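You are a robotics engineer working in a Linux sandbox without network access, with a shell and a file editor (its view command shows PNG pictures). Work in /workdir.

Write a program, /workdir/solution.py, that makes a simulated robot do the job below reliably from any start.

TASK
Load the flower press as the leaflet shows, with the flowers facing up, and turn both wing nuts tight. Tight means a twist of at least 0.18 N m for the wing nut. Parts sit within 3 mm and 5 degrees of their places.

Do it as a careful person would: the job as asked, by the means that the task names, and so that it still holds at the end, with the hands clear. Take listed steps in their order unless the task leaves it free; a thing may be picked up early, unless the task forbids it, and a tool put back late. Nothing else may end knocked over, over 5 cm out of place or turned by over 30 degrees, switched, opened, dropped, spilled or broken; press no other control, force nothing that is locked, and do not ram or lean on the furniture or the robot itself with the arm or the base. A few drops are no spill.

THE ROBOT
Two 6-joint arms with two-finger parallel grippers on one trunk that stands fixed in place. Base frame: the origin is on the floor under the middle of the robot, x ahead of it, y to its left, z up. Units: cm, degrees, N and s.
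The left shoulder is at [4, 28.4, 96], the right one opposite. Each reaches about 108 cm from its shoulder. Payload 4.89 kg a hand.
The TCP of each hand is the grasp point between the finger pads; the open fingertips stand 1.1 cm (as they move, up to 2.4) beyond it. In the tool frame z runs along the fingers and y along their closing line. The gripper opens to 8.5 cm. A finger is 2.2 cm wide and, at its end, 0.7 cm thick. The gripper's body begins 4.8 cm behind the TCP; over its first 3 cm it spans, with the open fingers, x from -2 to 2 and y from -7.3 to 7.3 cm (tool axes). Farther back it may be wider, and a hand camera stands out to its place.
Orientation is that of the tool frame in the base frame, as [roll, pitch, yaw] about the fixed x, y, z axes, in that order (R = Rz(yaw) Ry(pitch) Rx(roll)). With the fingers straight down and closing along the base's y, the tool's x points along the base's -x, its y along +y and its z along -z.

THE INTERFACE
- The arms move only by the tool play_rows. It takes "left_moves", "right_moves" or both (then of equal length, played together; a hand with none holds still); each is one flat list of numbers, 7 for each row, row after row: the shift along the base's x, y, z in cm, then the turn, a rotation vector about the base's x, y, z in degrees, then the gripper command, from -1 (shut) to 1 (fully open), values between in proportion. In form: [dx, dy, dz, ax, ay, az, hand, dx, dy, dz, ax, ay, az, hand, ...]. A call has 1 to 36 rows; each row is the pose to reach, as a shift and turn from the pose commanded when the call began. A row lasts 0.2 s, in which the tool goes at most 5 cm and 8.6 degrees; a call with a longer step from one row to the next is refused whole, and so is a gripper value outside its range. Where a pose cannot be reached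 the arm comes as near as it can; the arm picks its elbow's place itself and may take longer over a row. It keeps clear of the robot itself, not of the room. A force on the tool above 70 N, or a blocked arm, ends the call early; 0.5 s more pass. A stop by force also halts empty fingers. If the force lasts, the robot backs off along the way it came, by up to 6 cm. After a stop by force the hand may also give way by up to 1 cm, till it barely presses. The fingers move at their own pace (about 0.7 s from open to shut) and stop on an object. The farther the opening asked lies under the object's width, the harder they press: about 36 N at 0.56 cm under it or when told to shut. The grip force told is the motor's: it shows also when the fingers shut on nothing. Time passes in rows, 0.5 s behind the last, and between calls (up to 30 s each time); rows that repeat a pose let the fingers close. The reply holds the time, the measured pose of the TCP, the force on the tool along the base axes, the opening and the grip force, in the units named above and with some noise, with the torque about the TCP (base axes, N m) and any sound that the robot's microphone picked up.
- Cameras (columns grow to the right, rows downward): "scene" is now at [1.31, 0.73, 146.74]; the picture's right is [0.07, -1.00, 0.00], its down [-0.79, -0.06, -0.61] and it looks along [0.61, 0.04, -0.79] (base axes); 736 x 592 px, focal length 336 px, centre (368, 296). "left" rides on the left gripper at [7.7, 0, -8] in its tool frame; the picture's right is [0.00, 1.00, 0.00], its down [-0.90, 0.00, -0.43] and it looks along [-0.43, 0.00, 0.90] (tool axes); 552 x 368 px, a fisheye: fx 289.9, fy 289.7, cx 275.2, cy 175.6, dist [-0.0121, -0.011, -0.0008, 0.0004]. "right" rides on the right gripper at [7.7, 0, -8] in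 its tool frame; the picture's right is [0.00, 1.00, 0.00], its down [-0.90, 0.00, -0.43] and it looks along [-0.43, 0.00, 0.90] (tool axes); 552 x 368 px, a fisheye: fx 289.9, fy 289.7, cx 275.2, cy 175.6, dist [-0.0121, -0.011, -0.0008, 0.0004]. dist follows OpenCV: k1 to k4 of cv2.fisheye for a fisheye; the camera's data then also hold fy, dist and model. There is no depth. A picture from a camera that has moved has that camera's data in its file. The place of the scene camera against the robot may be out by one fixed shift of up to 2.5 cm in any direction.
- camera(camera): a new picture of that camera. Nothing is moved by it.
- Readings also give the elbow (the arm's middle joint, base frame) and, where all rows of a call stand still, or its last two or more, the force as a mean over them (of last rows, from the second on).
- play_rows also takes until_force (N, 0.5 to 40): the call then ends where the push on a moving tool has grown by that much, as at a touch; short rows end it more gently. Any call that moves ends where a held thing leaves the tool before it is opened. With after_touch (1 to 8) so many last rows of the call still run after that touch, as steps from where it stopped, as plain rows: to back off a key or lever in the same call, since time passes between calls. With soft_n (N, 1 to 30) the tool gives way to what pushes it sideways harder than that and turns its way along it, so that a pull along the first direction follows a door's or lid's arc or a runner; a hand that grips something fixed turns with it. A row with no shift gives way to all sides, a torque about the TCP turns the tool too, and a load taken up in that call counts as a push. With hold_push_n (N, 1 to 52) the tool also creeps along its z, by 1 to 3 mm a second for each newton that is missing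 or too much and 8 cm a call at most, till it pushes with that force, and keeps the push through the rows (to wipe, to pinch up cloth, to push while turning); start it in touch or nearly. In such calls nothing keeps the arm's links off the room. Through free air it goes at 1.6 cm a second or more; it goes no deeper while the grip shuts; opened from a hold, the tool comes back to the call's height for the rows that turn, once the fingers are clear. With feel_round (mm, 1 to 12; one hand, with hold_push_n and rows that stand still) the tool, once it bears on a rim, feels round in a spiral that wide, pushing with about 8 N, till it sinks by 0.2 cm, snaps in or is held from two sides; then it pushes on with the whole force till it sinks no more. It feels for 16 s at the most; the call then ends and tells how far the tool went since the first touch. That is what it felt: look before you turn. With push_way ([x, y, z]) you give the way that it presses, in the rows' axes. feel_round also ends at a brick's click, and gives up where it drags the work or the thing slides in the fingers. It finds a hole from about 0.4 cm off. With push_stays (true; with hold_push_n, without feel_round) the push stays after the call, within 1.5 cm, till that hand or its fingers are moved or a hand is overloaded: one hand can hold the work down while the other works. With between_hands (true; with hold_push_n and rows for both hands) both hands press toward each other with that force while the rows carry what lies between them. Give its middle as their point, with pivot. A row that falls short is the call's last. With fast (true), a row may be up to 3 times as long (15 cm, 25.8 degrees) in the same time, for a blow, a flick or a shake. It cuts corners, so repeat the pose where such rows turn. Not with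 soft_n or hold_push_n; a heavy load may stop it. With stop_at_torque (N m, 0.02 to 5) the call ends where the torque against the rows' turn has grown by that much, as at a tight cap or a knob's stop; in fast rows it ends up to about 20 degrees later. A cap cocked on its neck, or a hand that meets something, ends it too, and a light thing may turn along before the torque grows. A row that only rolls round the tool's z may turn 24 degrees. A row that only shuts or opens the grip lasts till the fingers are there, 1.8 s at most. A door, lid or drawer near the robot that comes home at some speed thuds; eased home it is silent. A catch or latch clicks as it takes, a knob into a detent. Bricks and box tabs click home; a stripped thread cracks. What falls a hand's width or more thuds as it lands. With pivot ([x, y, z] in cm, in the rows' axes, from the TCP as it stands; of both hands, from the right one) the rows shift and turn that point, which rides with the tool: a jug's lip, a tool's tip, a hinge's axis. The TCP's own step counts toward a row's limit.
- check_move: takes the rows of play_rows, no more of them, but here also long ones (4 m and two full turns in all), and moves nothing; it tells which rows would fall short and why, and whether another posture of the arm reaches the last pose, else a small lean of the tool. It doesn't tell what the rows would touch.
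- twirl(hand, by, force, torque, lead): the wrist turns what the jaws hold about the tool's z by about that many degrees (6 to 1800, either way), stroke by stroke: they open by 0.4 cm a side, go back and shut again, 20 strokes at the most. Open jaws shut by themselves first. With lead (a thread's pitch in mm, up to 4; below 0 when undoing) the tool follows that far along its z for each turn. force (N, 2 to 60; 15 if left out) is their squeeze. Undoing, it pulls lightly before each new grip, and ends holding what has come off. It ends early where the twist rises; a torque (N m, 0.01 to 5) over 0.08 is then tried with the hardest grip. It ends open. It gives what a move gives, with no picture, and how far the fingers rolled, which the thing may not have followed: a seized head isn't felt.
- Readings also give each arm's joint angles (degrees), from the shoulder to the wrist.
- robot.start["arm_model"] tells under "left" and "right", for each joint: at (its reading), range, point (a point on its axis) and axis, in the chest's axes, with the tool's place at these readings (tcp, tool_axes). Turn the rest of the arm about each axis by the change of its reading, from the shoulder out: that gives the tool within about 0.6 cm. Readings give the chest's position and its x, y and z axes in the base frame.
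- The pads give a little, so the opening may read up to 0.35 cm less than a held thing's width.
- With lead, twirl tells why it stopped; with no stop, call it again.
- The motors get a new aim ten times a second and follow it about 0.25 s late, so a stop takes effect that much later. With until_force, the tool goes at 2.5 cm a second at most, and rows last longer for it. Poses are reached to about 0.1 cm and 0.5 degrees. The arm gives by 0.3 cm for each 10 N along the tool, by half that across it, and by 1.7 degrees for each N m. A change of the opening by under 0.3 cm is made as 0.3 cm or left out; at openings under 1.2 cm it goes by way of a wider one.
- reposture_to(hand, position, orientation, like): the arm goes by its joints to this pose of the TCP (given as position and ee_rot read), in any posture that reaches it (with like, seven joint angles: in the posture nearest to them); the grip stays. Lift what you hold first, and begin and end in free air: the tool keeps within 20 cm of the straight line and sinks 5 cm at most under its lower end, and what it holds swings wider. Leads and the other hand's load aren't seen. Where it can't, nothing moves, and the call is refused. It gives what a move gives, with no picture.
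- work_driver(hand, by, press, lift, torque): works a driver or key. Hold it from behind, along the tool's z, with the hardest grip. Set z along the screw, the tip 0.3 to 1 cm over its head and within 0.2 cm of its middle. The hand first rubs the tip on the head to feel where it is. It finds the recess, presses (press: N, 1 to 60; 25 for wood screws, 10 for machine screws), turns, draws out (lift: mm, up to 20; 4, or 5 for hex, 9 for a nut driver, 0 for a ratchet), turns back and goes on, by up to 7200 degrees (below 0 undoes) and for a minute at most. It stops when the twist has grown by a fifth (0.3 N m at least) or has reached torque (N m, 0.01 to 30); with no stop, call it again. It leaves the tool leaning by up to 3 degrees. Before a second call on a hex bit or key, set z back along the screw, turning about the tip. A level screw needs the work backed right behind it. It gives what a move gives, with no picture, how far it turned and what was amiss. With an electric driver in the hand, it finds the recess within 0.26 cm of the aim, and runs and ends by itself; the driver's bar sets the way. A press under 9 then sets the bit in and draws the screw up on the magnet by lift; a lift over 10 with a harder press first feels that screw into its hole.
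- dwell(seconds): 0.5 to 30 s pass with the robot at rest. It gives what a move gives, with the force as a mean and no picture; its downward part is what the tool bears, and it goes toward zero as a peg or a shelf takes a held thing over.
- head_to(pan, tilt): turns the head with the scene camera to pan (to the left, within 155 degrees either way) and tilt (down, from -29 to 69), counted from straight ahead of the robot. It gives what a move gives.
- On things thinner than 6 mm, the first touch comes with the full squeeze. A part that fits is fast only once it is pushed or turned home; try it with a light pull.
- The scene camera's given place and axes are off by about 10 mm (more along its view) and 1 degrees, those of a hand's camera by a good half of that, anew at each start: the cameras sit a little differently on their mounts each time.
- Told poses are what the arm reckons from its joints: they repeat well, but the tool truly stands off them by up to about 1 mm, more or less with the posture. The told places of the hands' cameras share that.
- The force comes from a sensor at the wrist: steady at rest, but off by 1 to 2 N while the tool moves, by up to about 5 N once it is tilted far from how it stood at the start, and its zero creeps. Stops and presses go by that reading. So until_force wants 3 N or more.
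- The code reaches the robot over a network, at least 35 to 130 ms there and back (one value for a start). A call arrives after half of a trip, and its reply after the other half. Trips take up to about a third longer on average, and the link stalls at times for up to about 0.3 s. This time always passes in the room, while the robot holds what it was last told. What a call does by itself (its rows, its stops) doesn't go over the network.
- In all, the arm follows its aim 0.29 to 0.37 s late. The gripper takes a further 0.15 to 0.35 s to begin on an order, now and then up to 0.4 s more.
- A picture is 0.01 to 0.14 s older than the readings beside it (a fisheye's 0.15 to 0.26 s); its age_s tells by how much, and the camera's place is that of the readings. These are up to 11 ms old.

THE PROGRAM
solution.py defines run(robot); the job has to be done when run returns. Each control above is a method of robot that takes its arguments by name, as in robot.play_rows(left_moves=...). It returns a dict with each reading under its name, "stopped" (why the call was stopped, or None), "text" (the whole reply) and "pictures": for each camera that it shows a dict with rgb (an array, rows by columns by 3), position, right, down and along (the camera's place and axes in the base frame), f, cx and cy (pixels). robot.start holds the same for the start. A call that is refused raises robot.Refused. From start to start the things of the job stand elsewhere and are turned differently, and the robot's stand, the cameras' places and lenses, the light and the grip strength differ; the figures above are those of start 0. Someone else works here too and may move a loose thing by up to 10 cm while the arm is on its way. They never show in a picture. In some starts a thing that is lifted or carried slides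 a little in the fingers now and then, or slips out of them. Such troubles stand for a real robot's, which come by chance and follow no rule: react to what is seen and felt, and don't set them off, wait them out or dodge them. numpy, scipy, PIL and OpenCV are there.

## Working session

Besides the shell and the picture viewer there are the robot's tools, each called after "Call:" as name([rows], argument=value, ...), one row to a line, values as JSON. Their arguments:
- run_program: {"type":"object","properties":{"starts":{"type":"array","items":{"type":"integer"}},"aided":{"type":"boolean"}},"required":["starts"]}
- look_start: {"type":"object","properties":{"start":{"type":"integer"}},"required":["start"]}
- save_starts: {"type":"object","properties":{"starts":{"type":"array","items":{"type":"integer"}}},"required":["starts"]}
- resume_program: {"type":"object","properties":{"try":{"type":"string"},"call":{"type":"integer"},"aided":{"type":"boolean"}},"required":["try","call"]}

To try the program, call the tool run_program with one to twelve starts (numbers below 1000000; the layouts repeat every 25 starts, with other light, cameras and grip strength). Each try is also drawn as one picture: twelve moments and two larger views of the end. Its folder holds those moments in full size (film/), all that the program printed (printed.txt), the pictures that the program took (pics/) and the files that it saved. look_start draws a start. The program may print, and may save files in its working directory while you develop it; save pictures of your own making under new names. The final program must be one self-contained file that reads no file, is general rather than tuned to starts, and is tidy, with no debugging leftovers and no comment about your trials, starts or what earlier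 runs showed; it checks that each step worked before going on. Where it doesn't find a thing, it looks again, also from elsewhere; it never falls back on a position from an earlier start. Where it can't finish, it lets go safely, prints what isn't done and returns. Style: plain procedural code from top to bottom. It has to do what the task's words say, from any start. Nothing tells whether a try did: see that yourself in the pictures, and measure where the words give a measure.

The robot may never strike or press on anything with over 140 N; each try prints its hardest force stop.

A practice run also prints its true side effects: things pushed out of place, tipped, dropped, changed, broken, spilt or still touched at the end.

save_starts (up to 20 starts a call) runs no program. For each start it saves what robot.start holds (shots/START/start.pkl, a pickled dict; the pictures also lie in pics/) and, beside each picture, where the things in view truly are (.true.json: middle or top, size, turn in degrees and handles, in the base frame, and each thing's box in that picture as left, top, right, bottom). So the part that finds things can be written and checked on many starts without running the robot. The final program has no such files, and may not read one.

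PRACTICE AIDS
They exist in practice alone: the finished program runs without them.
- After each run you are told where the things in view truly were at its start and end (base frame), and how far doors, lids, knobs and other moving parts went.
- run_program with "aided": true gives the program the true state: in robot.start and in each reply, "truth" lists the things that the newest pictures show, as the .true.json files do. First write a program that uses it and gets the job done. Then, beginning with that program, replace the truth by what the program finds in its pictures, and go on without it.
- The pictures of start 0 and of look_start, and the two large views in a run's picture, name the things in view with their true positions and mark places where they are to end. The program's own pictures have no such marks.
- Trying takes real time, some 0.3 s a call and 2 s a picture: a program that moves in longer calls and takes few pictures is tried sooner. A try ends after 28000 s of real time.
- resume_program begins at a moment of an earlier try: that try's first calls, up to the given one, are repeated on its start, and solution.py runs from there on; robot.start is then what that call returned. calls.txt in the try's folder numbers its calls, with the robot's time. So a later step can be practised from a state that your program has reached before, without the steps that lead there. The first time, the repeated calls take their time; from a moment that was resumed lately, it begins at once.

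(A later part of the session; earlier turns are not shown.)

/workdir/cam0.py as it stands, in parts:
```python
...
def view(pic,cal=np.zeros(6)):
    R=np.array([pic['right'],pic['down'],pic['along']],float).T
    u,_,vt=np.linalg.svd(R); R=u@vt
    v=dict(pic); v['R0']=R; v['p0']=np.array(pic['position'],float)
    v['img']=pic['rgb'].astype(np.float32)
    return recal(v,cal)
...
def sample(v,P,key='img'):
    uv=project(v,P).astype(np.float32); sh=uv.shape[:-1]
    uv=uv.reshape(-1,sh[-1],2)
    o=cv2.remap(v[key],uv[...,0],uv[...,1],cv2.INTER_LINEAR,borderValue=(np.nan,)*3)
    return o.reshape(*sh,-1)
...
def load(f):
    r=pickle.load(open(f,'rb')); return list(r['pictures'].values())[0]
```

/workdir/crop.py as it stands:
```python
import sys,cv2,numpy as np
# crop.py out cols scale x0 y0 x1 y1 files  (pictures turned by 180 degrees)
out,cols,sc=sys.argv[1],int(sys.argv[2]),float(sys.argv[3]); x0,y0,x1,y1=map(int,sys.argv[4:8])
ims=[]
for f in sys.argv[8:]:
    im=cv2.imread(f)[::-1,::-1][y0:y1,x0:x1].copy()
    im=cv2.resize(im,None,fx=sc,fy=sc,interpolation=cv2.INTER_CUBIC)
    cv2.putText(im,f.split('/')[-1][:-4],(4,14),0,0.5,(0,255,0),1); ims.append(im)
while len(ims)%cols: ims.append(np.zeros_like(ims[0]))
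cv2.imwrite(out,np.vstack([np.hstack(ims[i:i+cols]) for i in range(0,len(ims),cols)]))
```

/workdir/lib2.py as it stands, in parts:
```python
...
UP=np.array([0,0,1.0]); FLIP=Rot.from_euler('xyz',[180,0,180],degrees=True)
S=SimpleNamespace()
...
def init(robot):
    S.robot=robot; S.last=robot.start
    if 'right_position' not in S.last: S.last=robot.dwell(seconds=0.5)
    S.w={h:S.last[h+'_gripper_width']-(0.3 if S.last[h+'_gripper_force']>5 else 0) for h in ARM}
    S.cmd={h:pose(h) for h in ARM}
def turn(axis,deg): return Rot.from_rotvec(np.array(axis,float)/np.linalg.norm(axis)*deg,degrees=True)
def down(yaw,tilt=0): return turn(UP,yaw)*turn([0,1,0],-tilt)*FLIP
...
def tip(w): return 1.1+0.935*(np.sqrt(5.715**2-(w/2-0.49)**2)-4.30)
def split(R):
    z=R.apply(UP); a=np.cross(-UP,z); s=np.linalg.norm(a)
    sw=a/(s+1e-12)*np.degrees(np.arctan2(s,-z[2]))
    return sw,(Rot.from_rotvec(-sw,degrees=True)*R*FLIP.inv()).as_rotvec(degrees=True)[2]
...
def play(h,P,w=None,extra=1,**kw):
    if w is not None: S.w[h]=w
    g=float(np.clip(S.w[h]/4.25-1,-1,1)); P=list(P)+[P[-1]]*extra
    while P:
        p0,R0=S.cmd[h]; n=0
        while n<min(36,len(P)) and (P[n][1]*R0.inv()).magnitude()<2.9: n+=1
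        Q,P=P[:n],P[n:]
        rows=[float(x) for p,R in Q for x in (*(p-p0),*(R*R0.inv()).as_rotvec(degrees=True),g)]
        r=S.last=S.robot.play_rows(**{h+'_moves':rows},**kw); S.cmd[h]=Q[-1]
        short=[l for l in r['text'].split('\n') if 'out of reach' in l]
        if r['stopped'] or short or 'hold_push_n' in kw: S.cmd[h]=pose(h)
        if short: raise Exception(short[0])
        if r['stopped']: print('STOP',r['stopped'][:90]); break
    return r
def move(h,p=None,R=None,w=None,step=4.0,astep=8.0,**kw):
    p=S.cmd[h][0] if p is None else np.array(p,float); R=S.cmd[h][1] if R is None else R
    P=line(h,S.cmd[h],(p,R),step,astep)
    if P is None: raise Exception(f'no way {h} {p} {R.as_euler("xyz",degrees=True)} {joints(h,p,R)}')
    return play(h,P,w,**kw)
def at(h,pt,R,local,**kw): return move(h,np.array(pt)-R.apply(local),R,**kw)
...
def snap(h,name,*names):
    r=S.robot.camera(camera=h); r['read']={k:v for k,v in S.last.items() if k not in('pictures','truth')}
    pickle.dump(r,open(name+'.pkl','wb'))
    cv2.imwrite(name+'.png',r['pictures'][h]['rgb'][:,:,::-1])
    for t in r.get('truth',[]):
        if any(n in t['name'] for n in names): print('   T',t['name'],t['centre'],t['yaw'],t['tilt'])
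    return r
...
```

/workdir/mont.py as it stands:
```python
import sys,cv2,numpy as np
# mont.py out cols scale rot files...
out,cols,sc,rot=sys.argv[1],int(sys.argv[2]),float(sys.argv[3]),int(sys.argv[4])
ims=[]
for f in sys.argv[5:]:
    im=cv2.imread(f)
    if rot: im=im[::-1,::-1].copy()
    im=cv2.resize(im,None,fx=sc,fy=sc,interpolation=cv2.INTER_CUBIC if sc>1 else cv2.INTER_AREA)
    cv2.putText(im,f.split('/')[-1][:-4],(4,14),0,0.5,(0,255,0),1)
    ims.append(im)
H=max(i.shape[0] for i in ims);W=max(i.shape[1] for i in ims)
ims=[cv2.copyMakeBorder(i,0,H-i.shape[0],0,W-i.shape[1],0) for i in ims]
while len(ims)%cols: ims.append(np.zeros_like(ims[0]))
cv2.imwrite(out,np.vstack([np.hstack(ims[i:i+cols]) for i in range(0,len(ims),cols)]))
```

View /workdir/m.png

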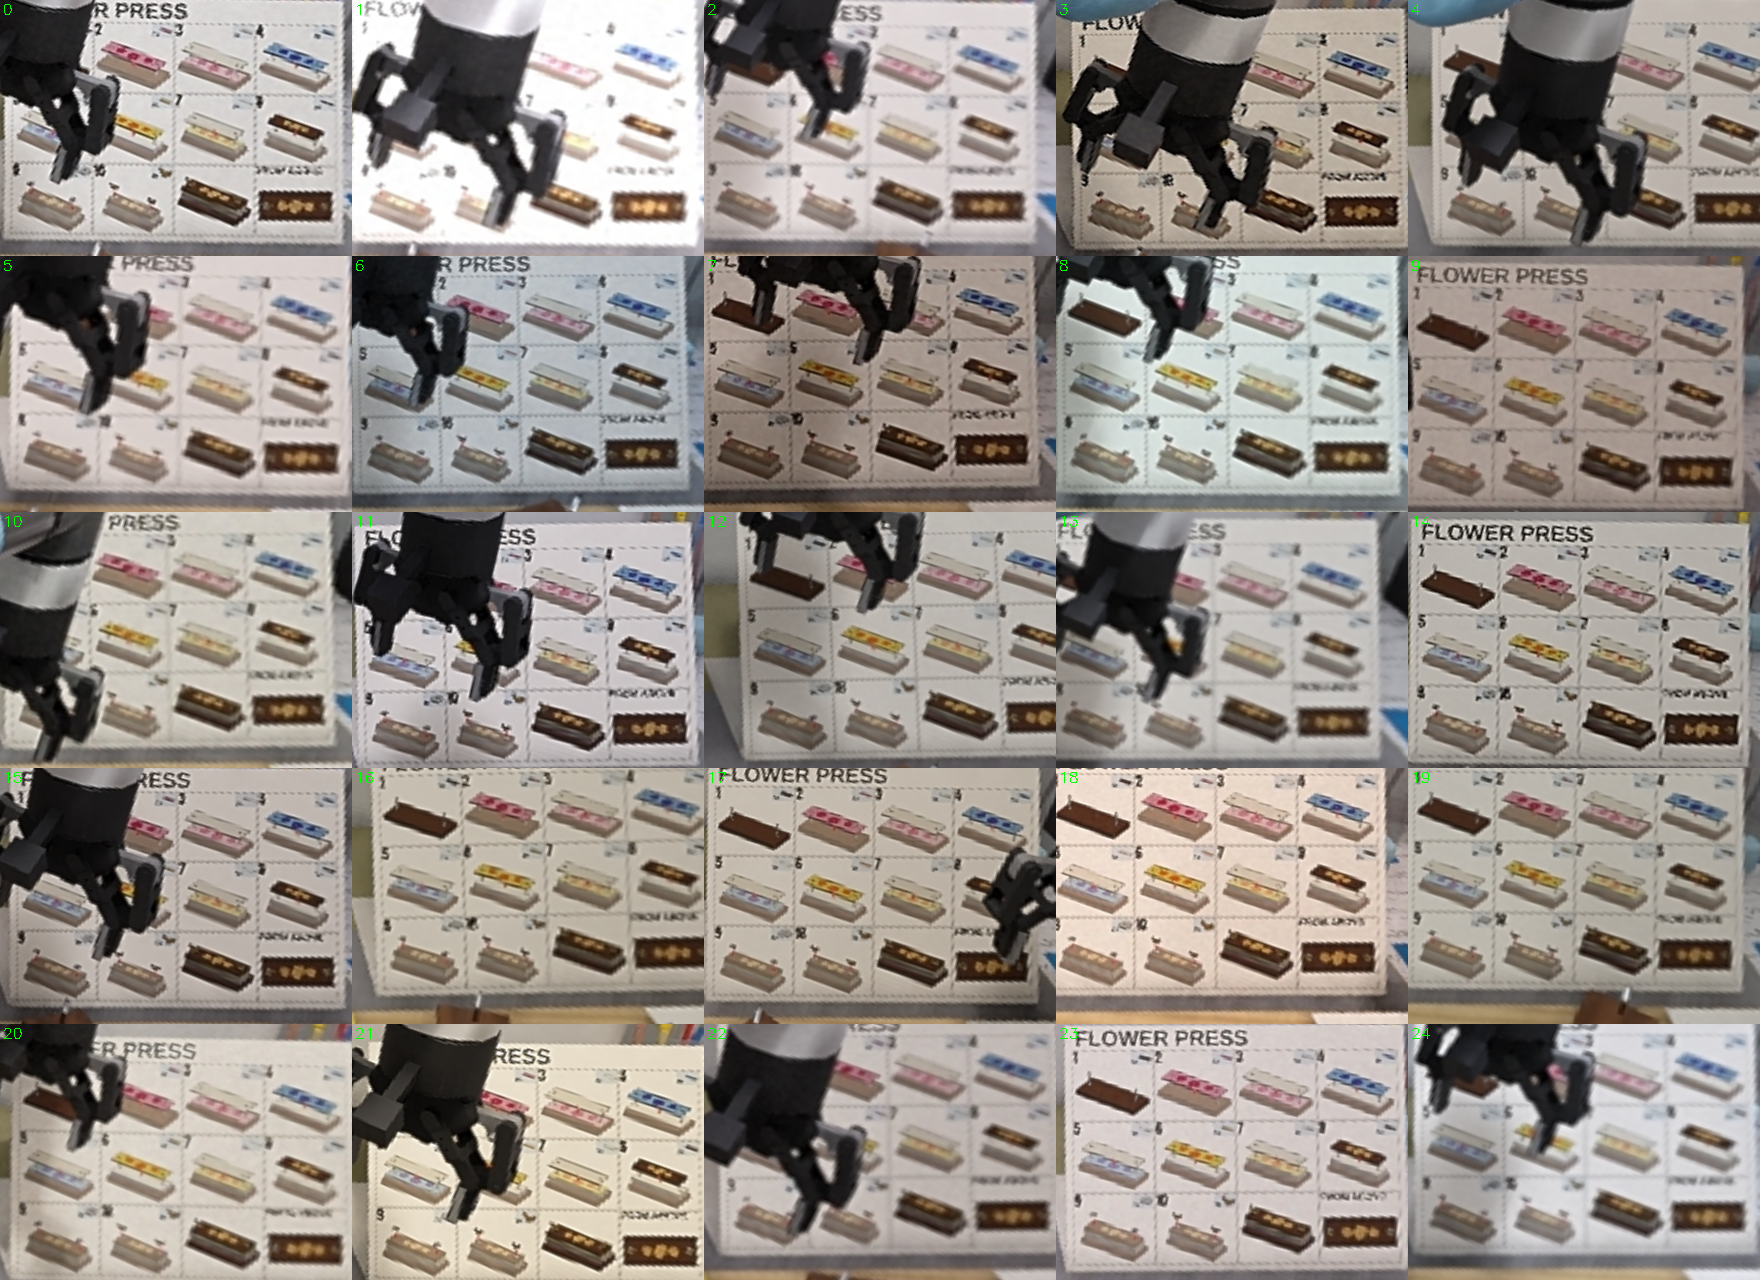

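```bash
cd /workdir; python mont.py m.png 6 0.55 1 $(for s in $(seq 0 17); do echo shots/$s/pics/000_left.png shots/$s/pics/000_right.png; done)
```

```text
(no output)
```

View /workdir/m.png

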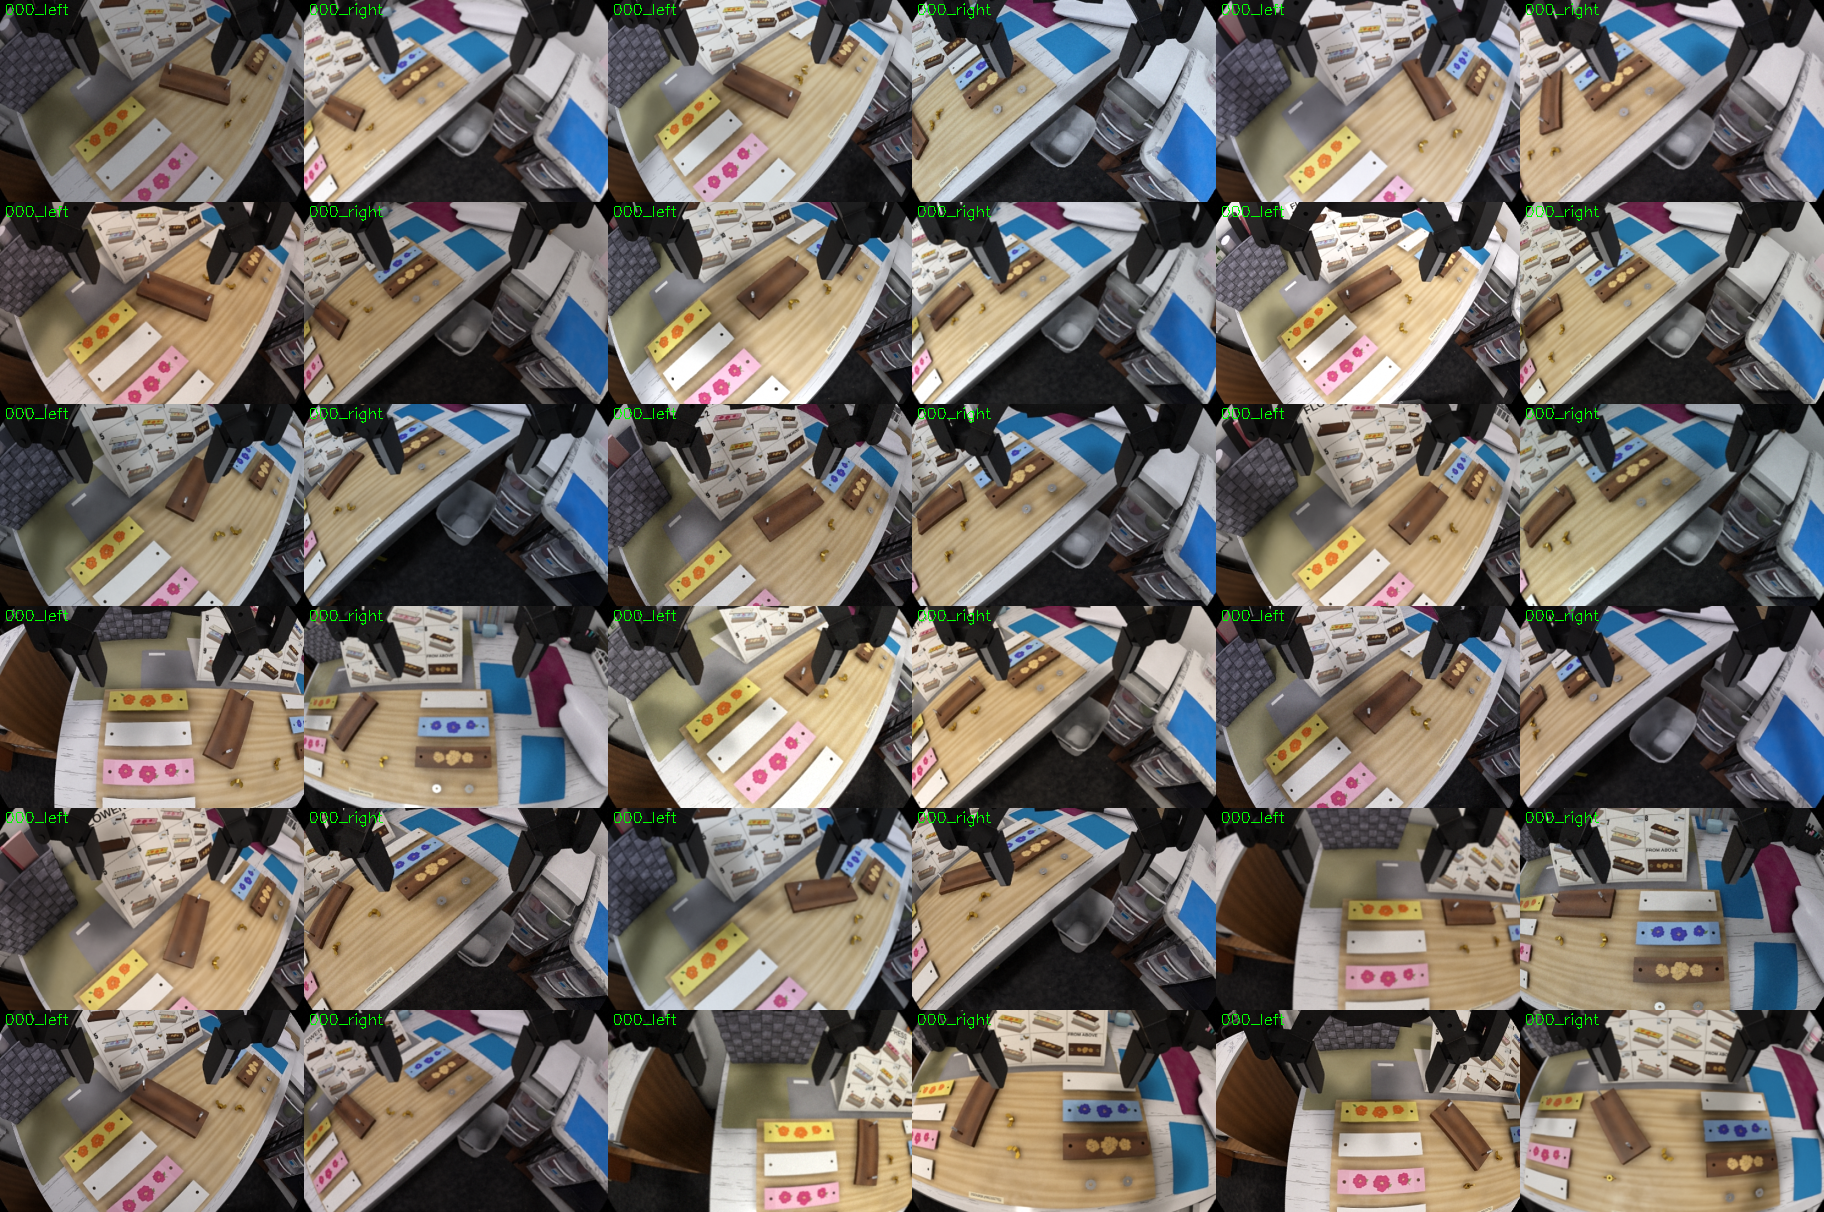

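```bash
cd /workdir; cat > col.py <<'E'
from cam0 import *
from collections import defaultdict
D=defaultdict(list); W=[]
for s in range(30):
    st=pickle.load(open(f'shots/{s}/start.pkl','rb'))
    for c in ['left','right']:
        v=view(st['pictures'][c]); g=np.log(v['img']+4)
        v['f3']=np.dstack([g.mean(-1),g[...,0]-g[...,1],g[...,1]-g[...,2]]).astype(np.float32)
        for t in json.load(open(f'shots/{s}/pics/000_{c}.true.json'))['things']:
            if not any(k in t['name'] for k in('blotter','press p','press b')): continue
            a=np.radians(t['yaw']); ex=np.array([np.cos(a),np.sin(a),0]); ey=np.array([-np.sin(a),np.cos(a),0])
            C=np.array(t['centre']); C[2]=t['foot_top_z'][1] if 'base' not in t['name'] else 76.8
            if np.linalg.norm(C-v['p'])>55: continue
            xs=np.linspace(-8,8,40)[:,None]; hw=t['size'][1]/2
            i=sample(v,np.array([C+xs*ex+k*ey for k in(-1.6,1.6)]),'f3').reshape(-1,3)
            o=sample(v,np.array([C+xs*ex+k*ey-[0,0,1.4] for k in(-hw-1.3,hw+1.3)]),'f3').reshape(-1,3)
            if np.isnan(i).any() or np.isnan(o).any() or np.percentile(i[:,0],10)<3.5: continue
            D[t['name']].append(np.median(i,0)-np.median(o,0)); W.append(np.median(o,0))
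for k,d in D.items(): d=np.array(d); print(k,len(d),np.median(d,0).round(2),np.percentile(d,5,axis=0).round(2),np.percentile(d,95,axis=0).round(2))
W=np.array(W); print(np.median(W,0),np.percentile(W,3,axis=0),np.percentile(W,97,axis=0))
E
python col.py
```

```text
press base 44 [-0.56  0.18  0.01] [-0.67  0.12 -0.05] [-0.38  0.22  0.05]
plain blotter 33 [ 0.47 -0.15 -0.25] [ 0.11 -0.17 -0.29] [ 0.6  -0.03 -0.02]
yellow flower blotter 29 [ 0.3  -0.05  0.35] [ 0.07 -0.1   0.21] [ 0.43 -0.01  0.41]
press plate 27 [-0.35  0.15  0.02] [-0.51  0.08 -0.02] [-0.04  0.18  0.05]
blue flower blotter 15 [ 0.39 -0.32 -0.32] [ 0.09 -0.4  -0.55] [ 0.65 -0.11 -0.13]
pink flower blotter 9 [ 0.29  0.07 -0.33] [ 0.26  0.05 -0.35] [ 0.36  0.1  -0.27]
[4.8208203  0.16720691 0.2856151 ] [4.3759346  0.07340356 0.08720029] [5.117362   0.24460617 0.42398888]
```

```bash
cd /workdir; sed -n '/^def run/,$p' runs/008_start18/solution.py; sed -n 68,90p runs/008_start18/calls.txt | tr '\n' ';'
```

```text
def run(robot):
    init(robot); h='right'
    move('left',[40,35,105])
    R=down(-90)
    move(h,[40,-28,90],R)
    z=76.85
    parts=[(39.88,-11.47,76.0,0.4),(48.29,-11.45,76.0,0.4),(48.3,-64.52,76.05,0.4),(31.49,-11.46,76.0,0.4),(56.67,-11.46,76.1,0.4),(56.71,-64.52,76.1,0.4),(39.9,-64.5,76.0,1.2)]
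    for k,(x,y,zb,t) in enumerate(parts):
        move(h,[x,y,86],R,w=7)
        g=tip(5.4)-0.1
        move(h,[x,y,zb+g],R)
        move(h,w=5.1,extra=2); show(h,'grip')
        move(h,[x,y,86],R)
        move(h,[49,-38,86],R); move(h,[49,-38,81.6+g],R); fine(h,[49,-38,81.6+g],R)
        move(h,[49,-38,80.6+g],R,step=0.1,until_force=12); show(h,'in')
        if S.last['stopped']: snap(h,f'stuck{k}'); return
        move(h,[49,-38,z+g-0.4],R,step=0.3,until_force=8); show(h,f'down {z+g:.2f}')
        move(h,w=6.6,extra=1); 
        move(h,[49,-38,86],R)
        z+=t
    snap(h,'stack','blotter','plate','base')
    for k,(x,y) in enumerate([(32,-60.5),(32,-68.5)]):
        R=down(0)
        move(h,[x,y,86],R,w=4)
        g=tip(2.2)-0.1
        move(h,[x,y,75.8+g],R); fine(h,[x,y,75.8+g],R)
        move(h,w=1.9,extra=2); show(h,'grip')
        move(h,[x,y,86],R); show(h,'lift')
        y=(-30,-46)[k]
        move(h,[49,y,86],R); move(h,[49,y,81.6+g],R); fine(h,[49,y,81.6+g],R)
        snap(h,f'wover{k}')
        move(h,[49,y,z+g-0.4],R,step=0.1,until_force=5); show(h,f'down {z+g:.2f}')
        move(h,w=3.2,extra=1); show(h,'open')
        move(h,[49,y,86],R)
        snap(h,f'wput{k}',)
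    move(h,[44,-38,86],R,w=8.5); snap(h,'end','blotter','plate','washer','base','nut')
    move(h,[44,-38,86],R)
68 133.4 s play_rows;69 136.0 s play_rows;70 137.6 s play_rows;71 139.5 s play_rows;72 141.1 s play_rows;73 143.6 s play_rows;74 144.8 s play_rows;75 147.7 s play_rows;76 149.7 s play_rows;77 151.3 s play_rows;78 152.7 s play_rows;79 152.9 s camera;80 156.3 s play_rows;81 157.7 s play_rows;82 159.6 s play_rows;83 161.0 s play_rows;84 163.9 s play_rows;85 165.1 s play_rows;86 165.2 s camera;87 167.3 s play_rows;88 168.7 s play_rows;89 170.0 s play_rows;90 170.2 s camera;
```

```bash
cd /workdir; cat > exp.py <<'E'
def tr(h,*names):
    o=''
    for t in S.last.get('truth',[]):
        if any(n in t['name'] for n in names) and t['centre'][2]>77: o+=f" {t['name'][:7]} {t['centre']} {t['yaw']} t{t['tilt']}"
    r=S.last; print(r[h+'_position'],'F',r[h+'_force'],r[h+'_gripper_width'],'STOP' if r['stopped'] else '',o)
def run(robot):
    init(robot); h='right'
    for k,(x,y) in enumerate([(32,-60.5),(32,-68.5)]):
        R=down(0); L=[0,0,tip(2.2)-0.2]
        at(h,[x,y,84],R,L,w=4)
        at(h,[x,y,75.8],R,L); snap(h,f'w{k}0')
        move(h,w=1.9,extra=3)
        at(h,[x,y,84],R,L); snap(h,f'w{k}1')
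        b=np.array([48.95,(-30,-46)[k]])
        at(h,[*b,84],R,L)
        for j,o in enumerate((0.1,0.17,0.25)):
            c=b+o*np.eye(2)[k]
            at(h,[*c,81.7],R,L); tr(h,'washer')
            at(h,[*c,80.7],R,L,step=0.1,until_force=3); tr(h,'washer'); snap(h,f'w{k}2{j}')
        move(h,w=3.0,extra=3); tr(h,'washer')
        move(h,S.cmd[h][0]+[0,0,4]); snap(h,f'w{k}3'); tr(h,'washer','base')
E
cat lib2.py exp.py | grep -v "print('STOP'" > /dev/null; cat lib2.py exp.py | sed "s/print('STOP',r\['stopped'\]\[:90\]); break/break/" > solution.py
```

```text
(no output)
```

Call:
resume_program(try="008_start18", call=79, aided=true)

```text
start 18: the program ran to its end; ended at 203 s after 38 calls; force stops 0; side effects: none; picture: runs/022_start18/film.png
truly, at the start (base frame, cm): press base middle [49.0, -38.0, 78.2], turned -90.0 degrees; pink flower blotter middle [39.9, -11.5, 76.2], turned -90.0 degrees; plain blotter middle [48.3, -11.5, 76.2], turned -90.0 degrees; blue flower blotter middle [48.3, -64.5, 76.2], turned -90.0 degrees; plain blotter middle [31.5, -11.5, 76.2], turned -90.0 degrees; yellow flower blotter middle [56.7, -11.5, 76.3], turned -90.0 degrees; plain blotter middle [56.7, -64.5, 76.3], turned -90.0 degrees; press plate middle [39.9, -64.5, 76.6], turned -90.0 degrees; washer middle [32.0, -60.5, 75.9], turned -90.0 degrees; washer middle [32.0, -68.5, 75.9], turned -90.0 degrees; wing nut middle [35.8, -39.1, 75.7], turned -2.0 degrees; wing nut middle [40.5, -33.6, 75.8], turned 28.0 degrees; flower press leaflet middle [73.5, -46.0, 87.4], turned -90.0 degrees; cling film box middle [85.4, -0.5, 93.2], turned -180.0 degrees; stencil wallet middle [85.0, -14.5, 90.7], turned -180.0 degrees; baking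 paper roll middle [86.5, -5.5, 88.8], turned -180.0 degrees
truly, at the end (base frame, cm): press base middle [49.0, -38.0, 78.2], turned -90.0 degrees; pink flower blotter middle [48.9, -38.0, 77.0], turned -90.0 degrees; plain blotter middle [49.0, -38.0, 77.4], turned -90.0 degrees; blue flower blotter middle [49.0, -38.0, 77.8], turned -90.0 degrees; plain blotter middle [49.0, -37.9, 78.2], turned -90.0 degrees; yellow flower blotter middle [48.9, -38.0, 78.6], turned -90.0 degrees; plain blotter middle [48.9, -38.0, 79.0], turned -90.0 degrees; press plate middle [49.0, -38.1, 79.8], turned -90.0 degrees; washer middle [48.9, -30.0, 80.5], turned -95.0 degrees; washer middle [48.9, -45.8, 81.2], turned -97.0 degrees; wing nut middle [35.6, -39.1, 75.7], turned -2.0 degrees; wing nut middle [40.3, -33.7, 75.7], turned 28.0 degrees; grey silicone mat middle [52.8, -40.2, 74.1], turned -180.0 degrees; flower pressing board middle [44.0, -38.0, 75.1], turned -90.0 degrees; flower press leaflet middle [73.5, -46.0, 87.4], turned -90.0 degrees; olive craft mat middle [80.5, -30.7, 74.0], turned -180.0 degrees
[49.1, -30.02, 83.88] F [0.7, -0.1, 1.3] 2.19   washer [49.0, -30.0, 81.8] -90.0 t1
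[49.11, -30.02, 82.89] F [1.0, 0.6, 1.2] 2.19   washer [49.0, -30.0, 80.8] -90.0 t1
[49.19, -30.05, 83.85] F [1.9, 0.2, 0.2] 2.19   washer [49.1, -30.1, 81.7] -90.0 t1
[49.16, -30.06, 83.4] F [0.7, 0.6, 1.4] 2.19 STOP  washer [49.0, -30.1, 81.3] -90.0 t1
[49.19, -29.96, 83.94] F [0.7, -0.3, 0.7] 2.19   washer [49.1, -30.0, 81.8] -90.0 t0
[49.23, -29.95, 83.44] F [0.6, 0.1, 1.2] 2.19 STOP  washer [49.1, -30.0, 81.3] -90.0 t1
[49.23, -29.95, 83.44] F [0.7, 0.3, 1.1] 2.99   washer [48.9, -30.0, 80.5] -95.0 t0
[49.23, -29.97, 87.44] F [1.7, 0.0, 0.1] 2.99   press b [49.0, -38.0, 78.2] -90.0 t0 washer [48.9, -30.0, 80.5] -95.0 t0
[48.88, -45.85, 83.87] F [1.4, -0.3, 1.4] 2.19   washer [48.9, -30.0, 80.5] -95.0 t0 washer [48.9, -45.8, 81.7] -90.0 t0
[49.01, -45.96, 83.45] F [1.5, 0.0, 1.5] 2.19 STOP  washer [48.9, -30.0, 80.5] -95.0 t0 washer [49.0, -45.9, 81.3] -90.0 t0
[48.95, -45.79, 83.87] F [0.7, -0.2, -0.5] 2.19   washer [48.9, -30.0, 80.5] -95.0 t0 washer [48.9, -45.8, 81.7] -90.0 t0
[48.94, -45.77, 83.56] F [0.6, -0.1, 0.7] 2.19 STOP  washer [48.9, -30.0, 80.5] -95.0 t0 washer [48.9, -45.8, 81.4] -90.0 t0
[48.87, -45.73, 83.86] F [1.2, 0.7, 0.3] 2.19   washer [48.9, -30.0, 80.5] -95.0 t0 washer [48.8, -45.7, 81.7] -91.0 t1
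[48.88, -45.73, 83.54] F [1.1, 0.2, 1.3] 2.19 STOP  washer [48.9, -30.0, 80.5] -95.0 t0 washer [48.8, -45.7, 81.4] -91.0 t1
[48.88, -45.73, 83.54] F [1.3, 0.0, 0.6] 2.99   washer [48.9, -30.0, 80.5] -95.0 t0 washer [48.9, -45.8, 81.2] -97.0 t44
[48.93, -45.78, 87.58] F [0.7, -0.7, 0.4] 2.99   press b [49.0, -38.0, 78.2] -90.0 t0 washer [48.9, -30.0, 80.5] -95.0 t0 washer [48.9, -45.8, 81.2] -97.0 t44
```

```bash
cd /workdir; python crop.py m.png 6 1.5 176 30 376 230 runs/022_start18/w*.png
```

```text
(no output)
```

View /workdir/m.png

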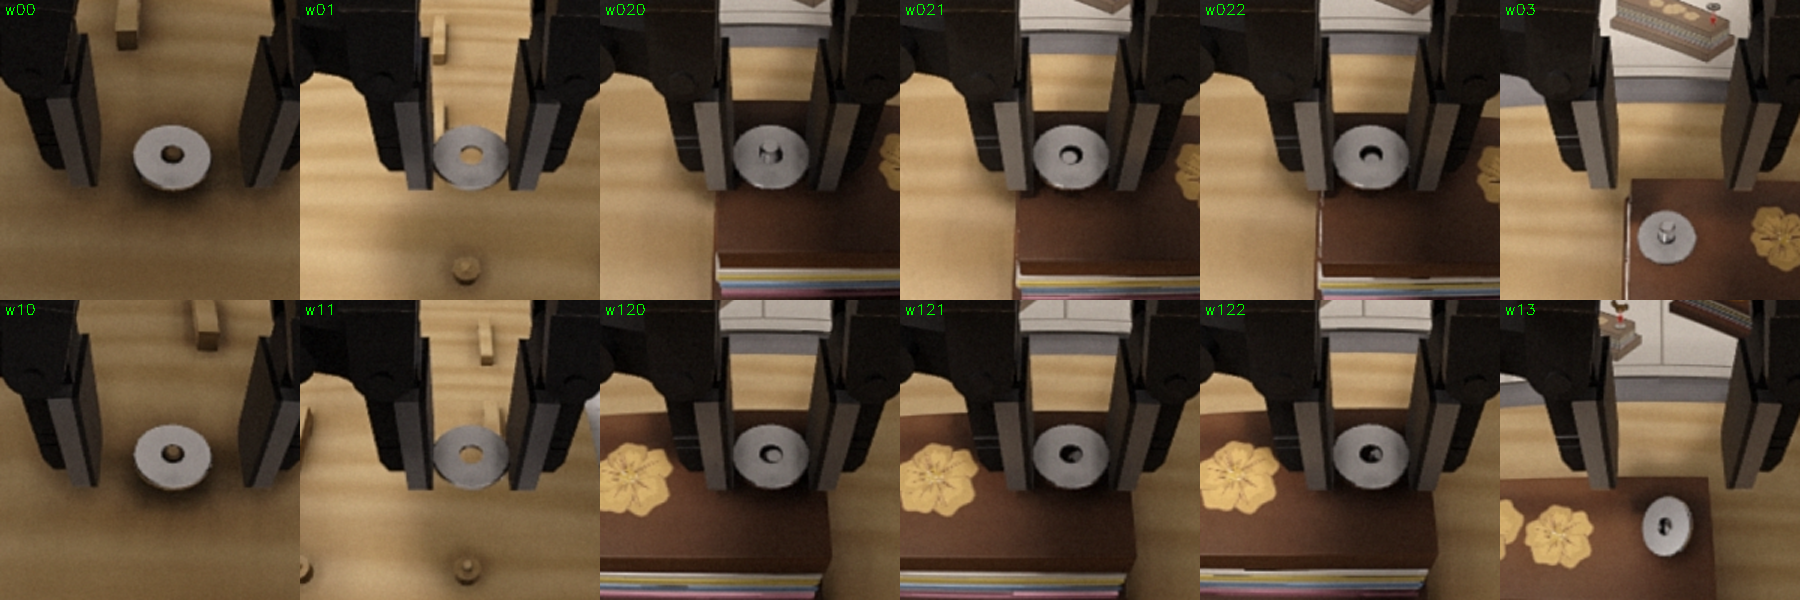

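```bash
cd /workdir; cat > exp.py <<'E'
def tr(h,tag,*names):
    o=''
    for t in S.last.get('truth',[]):
        if any(n in t['name'] for n in names) and t['centre'][2]>77 and (abs(t['centre'][1]-S.last[h+'_position'][1])<10): o+=f" {t['name'][:7]} {t['centre']} {t['yaw']} t{t['tilt']}"
    r=S.last; print(tag,r[h+'_position'],'F',r[h+'_force'],r[h+'_gripper_width'],'STOP' if r['stopped'] else '',o,[l[:250] for l in r['text'].split('\n') if not l.startswith(('left','right','chest','head','clock','stopped in','stops so'))] or '')
def run(robot):
    init(robot); h='right'
    for k,(n,yaw,b) in enumerate([([36.1,-23.5],-11,[49.05,-30]),([36.2,-33.3],-16,[49.05,-46])]):
        R=down(yaw-22.5); L=[0,0,tip(1.4)]
        at(h,[*n,84],R,L,w=3.0)
        at(h,[*n,77.5],R,L); at(h,[*n,75.3],R,L,step=0.3,until_force=3)
        move(h,w=0,extra=3)
        at(h,[*n,85],R,L); R=down(90)
        at(h,[*b,85],R,L)
        for j,o in enumerate((0.45,0.3,0.22,0.15) if k==0 else (0.45,0.3)):
            c=b+o*np.eye(2)[k]
            at(h,[*c,82],R,L)
            at(h,[*c,81.0],R,L,step=0.1,until_force=4); tr(h,f'touch {o}','nut','base')
            move(h,hold_push_n=6,extra=5); tr(h,'   push','nut','base'); snap(h,f'a{k}{j}')
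        if k==1:
            move(h,hold_push_n=6,feel_round=4,extra=5); tr(h,'   feel','nut','base'); snap(h,f'a{k}f')
        p,R1=S.cmd[h]
        play(h,[(p,turn(UP,-a)*R1) for a in np.arange(15,181,15)],hold_push_n=5); tr(h,'turned','nut','base'); snap(h,f'a{k}t')
        move(h,S.cmd[h][0]+[0,0,0.7],step=0.1,until_force=6,extra=4); tr(h,'pull','nut','base'); snap(h,f'a{k}u')
        move(h,S.cmd[h][0]-[0,0,0.6],step=0.1,until_force=6); tr(h,'back','nut','base')
        move(h,w=4.8,extra=3)
        move(h,S.cmd[h][0]+[0,0,4]); snap(h,f'a{k}v'); tr(h,'end','nut','base')
E
cat lib2.py exp.py | sed "s/print('STOP',r\['stopped'\]\[:90\]); break/break/" > solution.py
```

```text
(no output)
```

Call:
resume_program(try="017_start18", call=155, aided=true)

```text
start 18: the program crashed; ended at 362 s after 49 calls; force stops 0; side effects: fp nut1 is still touched; picture: runs/023_start18/film.png
truly, at the start (base frame, cm): press base middle [49.0, -38.0, 78.2], turned -90.0 degrees; pink flower blotter middle [39.9, -11.5, 76.2], turned -90.0 degrees; plain blotter middle [48.3, -11.5, 76.2], turned -90.0 degrees; blue flower blotter middle [48.3, -64.5, 76.2], turned -90.0 degrees; plain blotter middle [31.5, -11.5, 76.2], turned -90.0 degrees; yellow flower blotter middle [56.7, -11.5, 76.3], turned -90.0 degrees; plain blotter middle [56.7, -64.5, 76.3], turned -90.0 degrees; press plate middle [39.9, -64.5, 76.6], turned -90.0 degrees; washer middle [32.0, -60.5, 75.9], turned -90.0 degrees; washer middle [32.0, -68.5, 75.9], turned -90.0 degrees; wing nut middle [35.8, -39.1, 75.7], turned -2.0 degrees; wing nut middle [40.5, -33.6, 75.8], turned 28.0 degrees; flower press leaflet middle [73.5, -46.0, 87.4], turned -90.0 degrees; cling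 film box middle [85.4, -0.5, 93.2], turned -180.0 degrees; stencil wallet middle [85.0, -14.5, 90.7], turned -180.0 degrees; baking paper roll middle [86.5, -5.5, 88.8], turned -180.0 degrees
truly, at the end (base frame, cm): press base middle [48.5, -38.0, 78.2], turned -91.0 degrees; pink flower blotter middle [48.4, -37.9, 77.0], turned -91.0 degrees; plain blotter middle [48.5, -37.9, 77.4], turned -91.0 degrees; blue flower blotter middle [48.5, -37.9, 77.8], turned -92.0 degrees; plain blotter middle [48.5, -37.9, 78.2], turned -92.0 degrees; yellow flower blotter middle [48.4, -37.9, 78.6], turned -91.0 degrees; plain blotter middle [48.5, -37.9, 79.0], turned -91.0 degrees; press plate middle [48.5, -38.0, 79.8], turned -91.0 degrees; washer middle [48.7, -30.1, 80.5], turned -128.0 degrees; washer middle [48.3, -46.0, 80.5], turned -74.0 degrees; wing nut middle [48.7, -30.0, 82.1], turned -70.0 degrees; wing nut middle [48.3, -46.0, 82.1], turned -52.0 degrees; grey silicone mat middle [52.9, -40.3, 74.1], turned 180.0 degrees; flower pressing board middle [44.0, -38.0, 75.1], turned -90.0 degrees; flower press leaflet middle [73.5, -46.0, 87.4], turned -90.0 degrees; olive craft mat middle [80.5, -30.8, 74.0], turned -180.0 degrees
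2, -37.9, 78.2] -89.0 t0 wing nu [49.1, -29.9, 82.1] 113.0 t0 
touch 0.15 [49.22, -29.99, 83.89] F [0.8, -0.2, 0.2] 1.39 STOP  press b [49.2, -37.9, 78.2] -89.0 t0 wing nu [49.1, -29.9, 82.1] 112.0 t0 
   push [49.23, -29.98, 83.88] F [-0.6, -0.3, 5.6] 1.39   press b [49.2, -37.9, 78.2] -89.0 t0 wing nu [49.1, -29.9, 82.1] 112.0 t0 
turned [49.25, -29.94, 83.85] F [0.7, 5.4, 4.8] 1.39   press b [49.3, -38.0, 78.2] -90.0 t0 wing nu [49.2, -30.0, 82.1] -67.0 t0 
pull [49.17, -30.1, 84.26] F [0.7, -0.5, -2.8] 1.39   press b [49.2, -38.1, 78.4] -89.0 t1 wing nu [49.1, -30.2, 82.5] -68.0 t1 
back [49.24, -30.11, 83.84] F [0.6, 0.1, 0.9] 1.39   press b [49.2, -38.2, 78.2] -89.0 t0 wing nu [49.1, -30.2, 82.1] -68.0 t0 
end [49.19, -30.12, 87.76] F [1.3, -0.1, -0.3] 4.79   press b [49.2, -38.2, 78.2] -89.0 t0 wing nu [49.1, -30.2, 82.1] -68.0 t0 
touch 0.45 [49.01, -45.7, 83.89] F [1.5, -0.5, 0.7] 1.39 STOP  press b [49.2, -38.2, 78.2] -89.0 t0 wing nu [48.9, -45.7, 82.3] 113.0 t1 
   push [49.02, -45.7, 83.88] F [0.4, -0.6, 5.7] 1.39   press b [49.2, -38.2, 78.2] -89.0 t0 wing nu [48.9, -45.7, 82.3] 113.0 t0 
touch 0.3 [49.03, -45.71, 83.9] F [0.9, -0.4, 0.0] 1.39 STOP  press b [49.2, -38.2, 78.2] -89.0 t0 wing nu [49.0, -45.7, 82.3] 113.0 t0 
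   push [49.05, -45.72, 83.9] F [0.3, 0.0, 5.3] 1.39   press b [49.2, -38.2, 78.2] -89.0 t0 wing nu [49.0, -45.7, 82.3] 113.0 t0 
   feel [48.55, -46.25, 83.55] F [2.8, -8.3, 7.8] 1.39   press b [48.6, -38.3, 78.2] -91.0 t0 wing nu [48.5, -46.3, 82.1] 112.0 t0 ['the right tool went since the first touch: [-0.52, -0.55, -0.34]']
Traceback (most recent call last):
  File "solution.py", line 111, in run
    play(h,[(p,turn(UP,-a)*R1) for a in np.arange(15,181,15)],hold_push_n=5); tr(h,'turned','nut','base'); snap(h,f'a{k}t')
    ~~~~^^^^^^^^^^^^^^^^^^^^^^^^^^^^^^^^^^^^^^^^^^^^^^^^^^^^^^^^^^^^^^^^^^^^
  File "solution.py", line 64, in play
    r=S.last=S.robot.play_rows(**{h+'_moves':rows},**kw); S.cmd[h]=Q[-1]
             ~~~~~~~~~~~~~~~~~^^^^^^^^^^^^^^^^^^^^^^^^^^
Refused: row 1 steps farther than a row can; nothing moved
```

```bash
cd /workdir; head -4 runs/023_start18/printed.txt | cut -c1-200; python crop.py m.png 7 1.3 176 60 376 260 runs/023_start18/a*.png
```

```text
touch 0.45 [49.51, -30.07, 84.06] F [1.3, 0.2, 0.8] 1.39 STOP  press b [49.0, -38.0, 78.2] -90.0 t0 wing nu [49.4, -30.0, 82.3] 112.0 t1 
   push [49.52, -30.07, 84.05] F [0.4, -0.1, 5.9] 1.39   press b [49.0, -38.0, 78.2] -90.0 t0 wing nu [49.4, -30.0, 82.2] 112.0 t1 
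touch 0.3 [49.39, -29.94, 84.07] F [0.7, -0.4, 0.4] 1.39 STOP  press b [49.0, -38.0, 78.2] -90.0 t0 wing nu [49.3, -29.9, 82.3] 113.0 t1 
   push [49.4, -29.94, 84.07] F [-0.1, -0.4, 5.2] 1.39   press b [49.0, -38.0, 78.2] -90.0 t0 wing nu [49.3, -29.9, 82.3] 113.0 t1 
```

View /workdir/m.png

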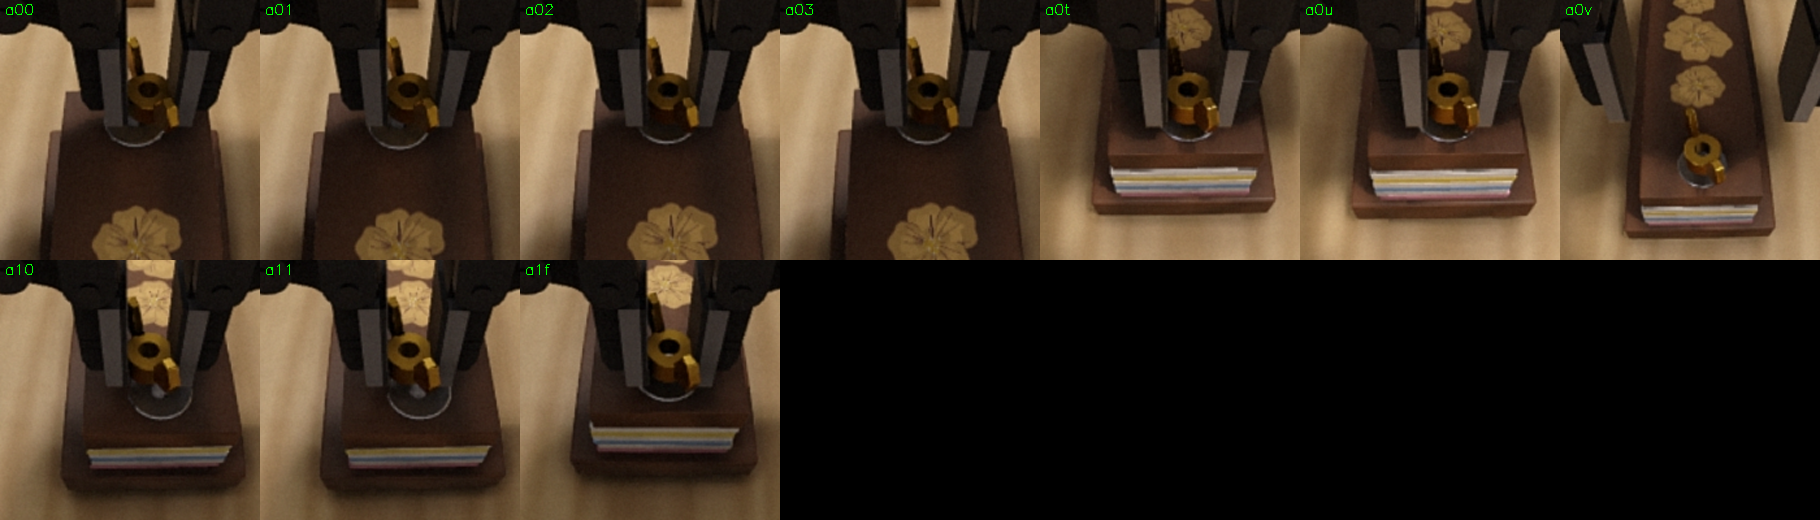

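```bash
cd /workdir; sed -n 5,7p runs/023_start18/printed.txt | cut -c1-200
```

```text
touch 0.22 [49.18, -29.99, 83.9] F [0.6, 0.2, 0.6] 1.39 STOP  press b [49.2, -37.9, 78.2] -89.0 t0 wing nu [49.1, -29.9, 82.1] 113.0 t0 
   push [49.19, -29.99, 83.9] F [-0.6, -0.5, 6.0] 1.39   press b [49.2, -37.9, 78.2] -89.0 t0 wing nu [49.1, -29.9, 82.1] 113.0 t0 
touch 0.15 [49.22, -29.99, 83.89] F [0.8, -0.2, 0.2] 1.39 STOP  press b [49.2, -37.9, 78.2] -89.0 t0 wing nu [49.1, -29.9, 82.1] 112.0 t0 
```

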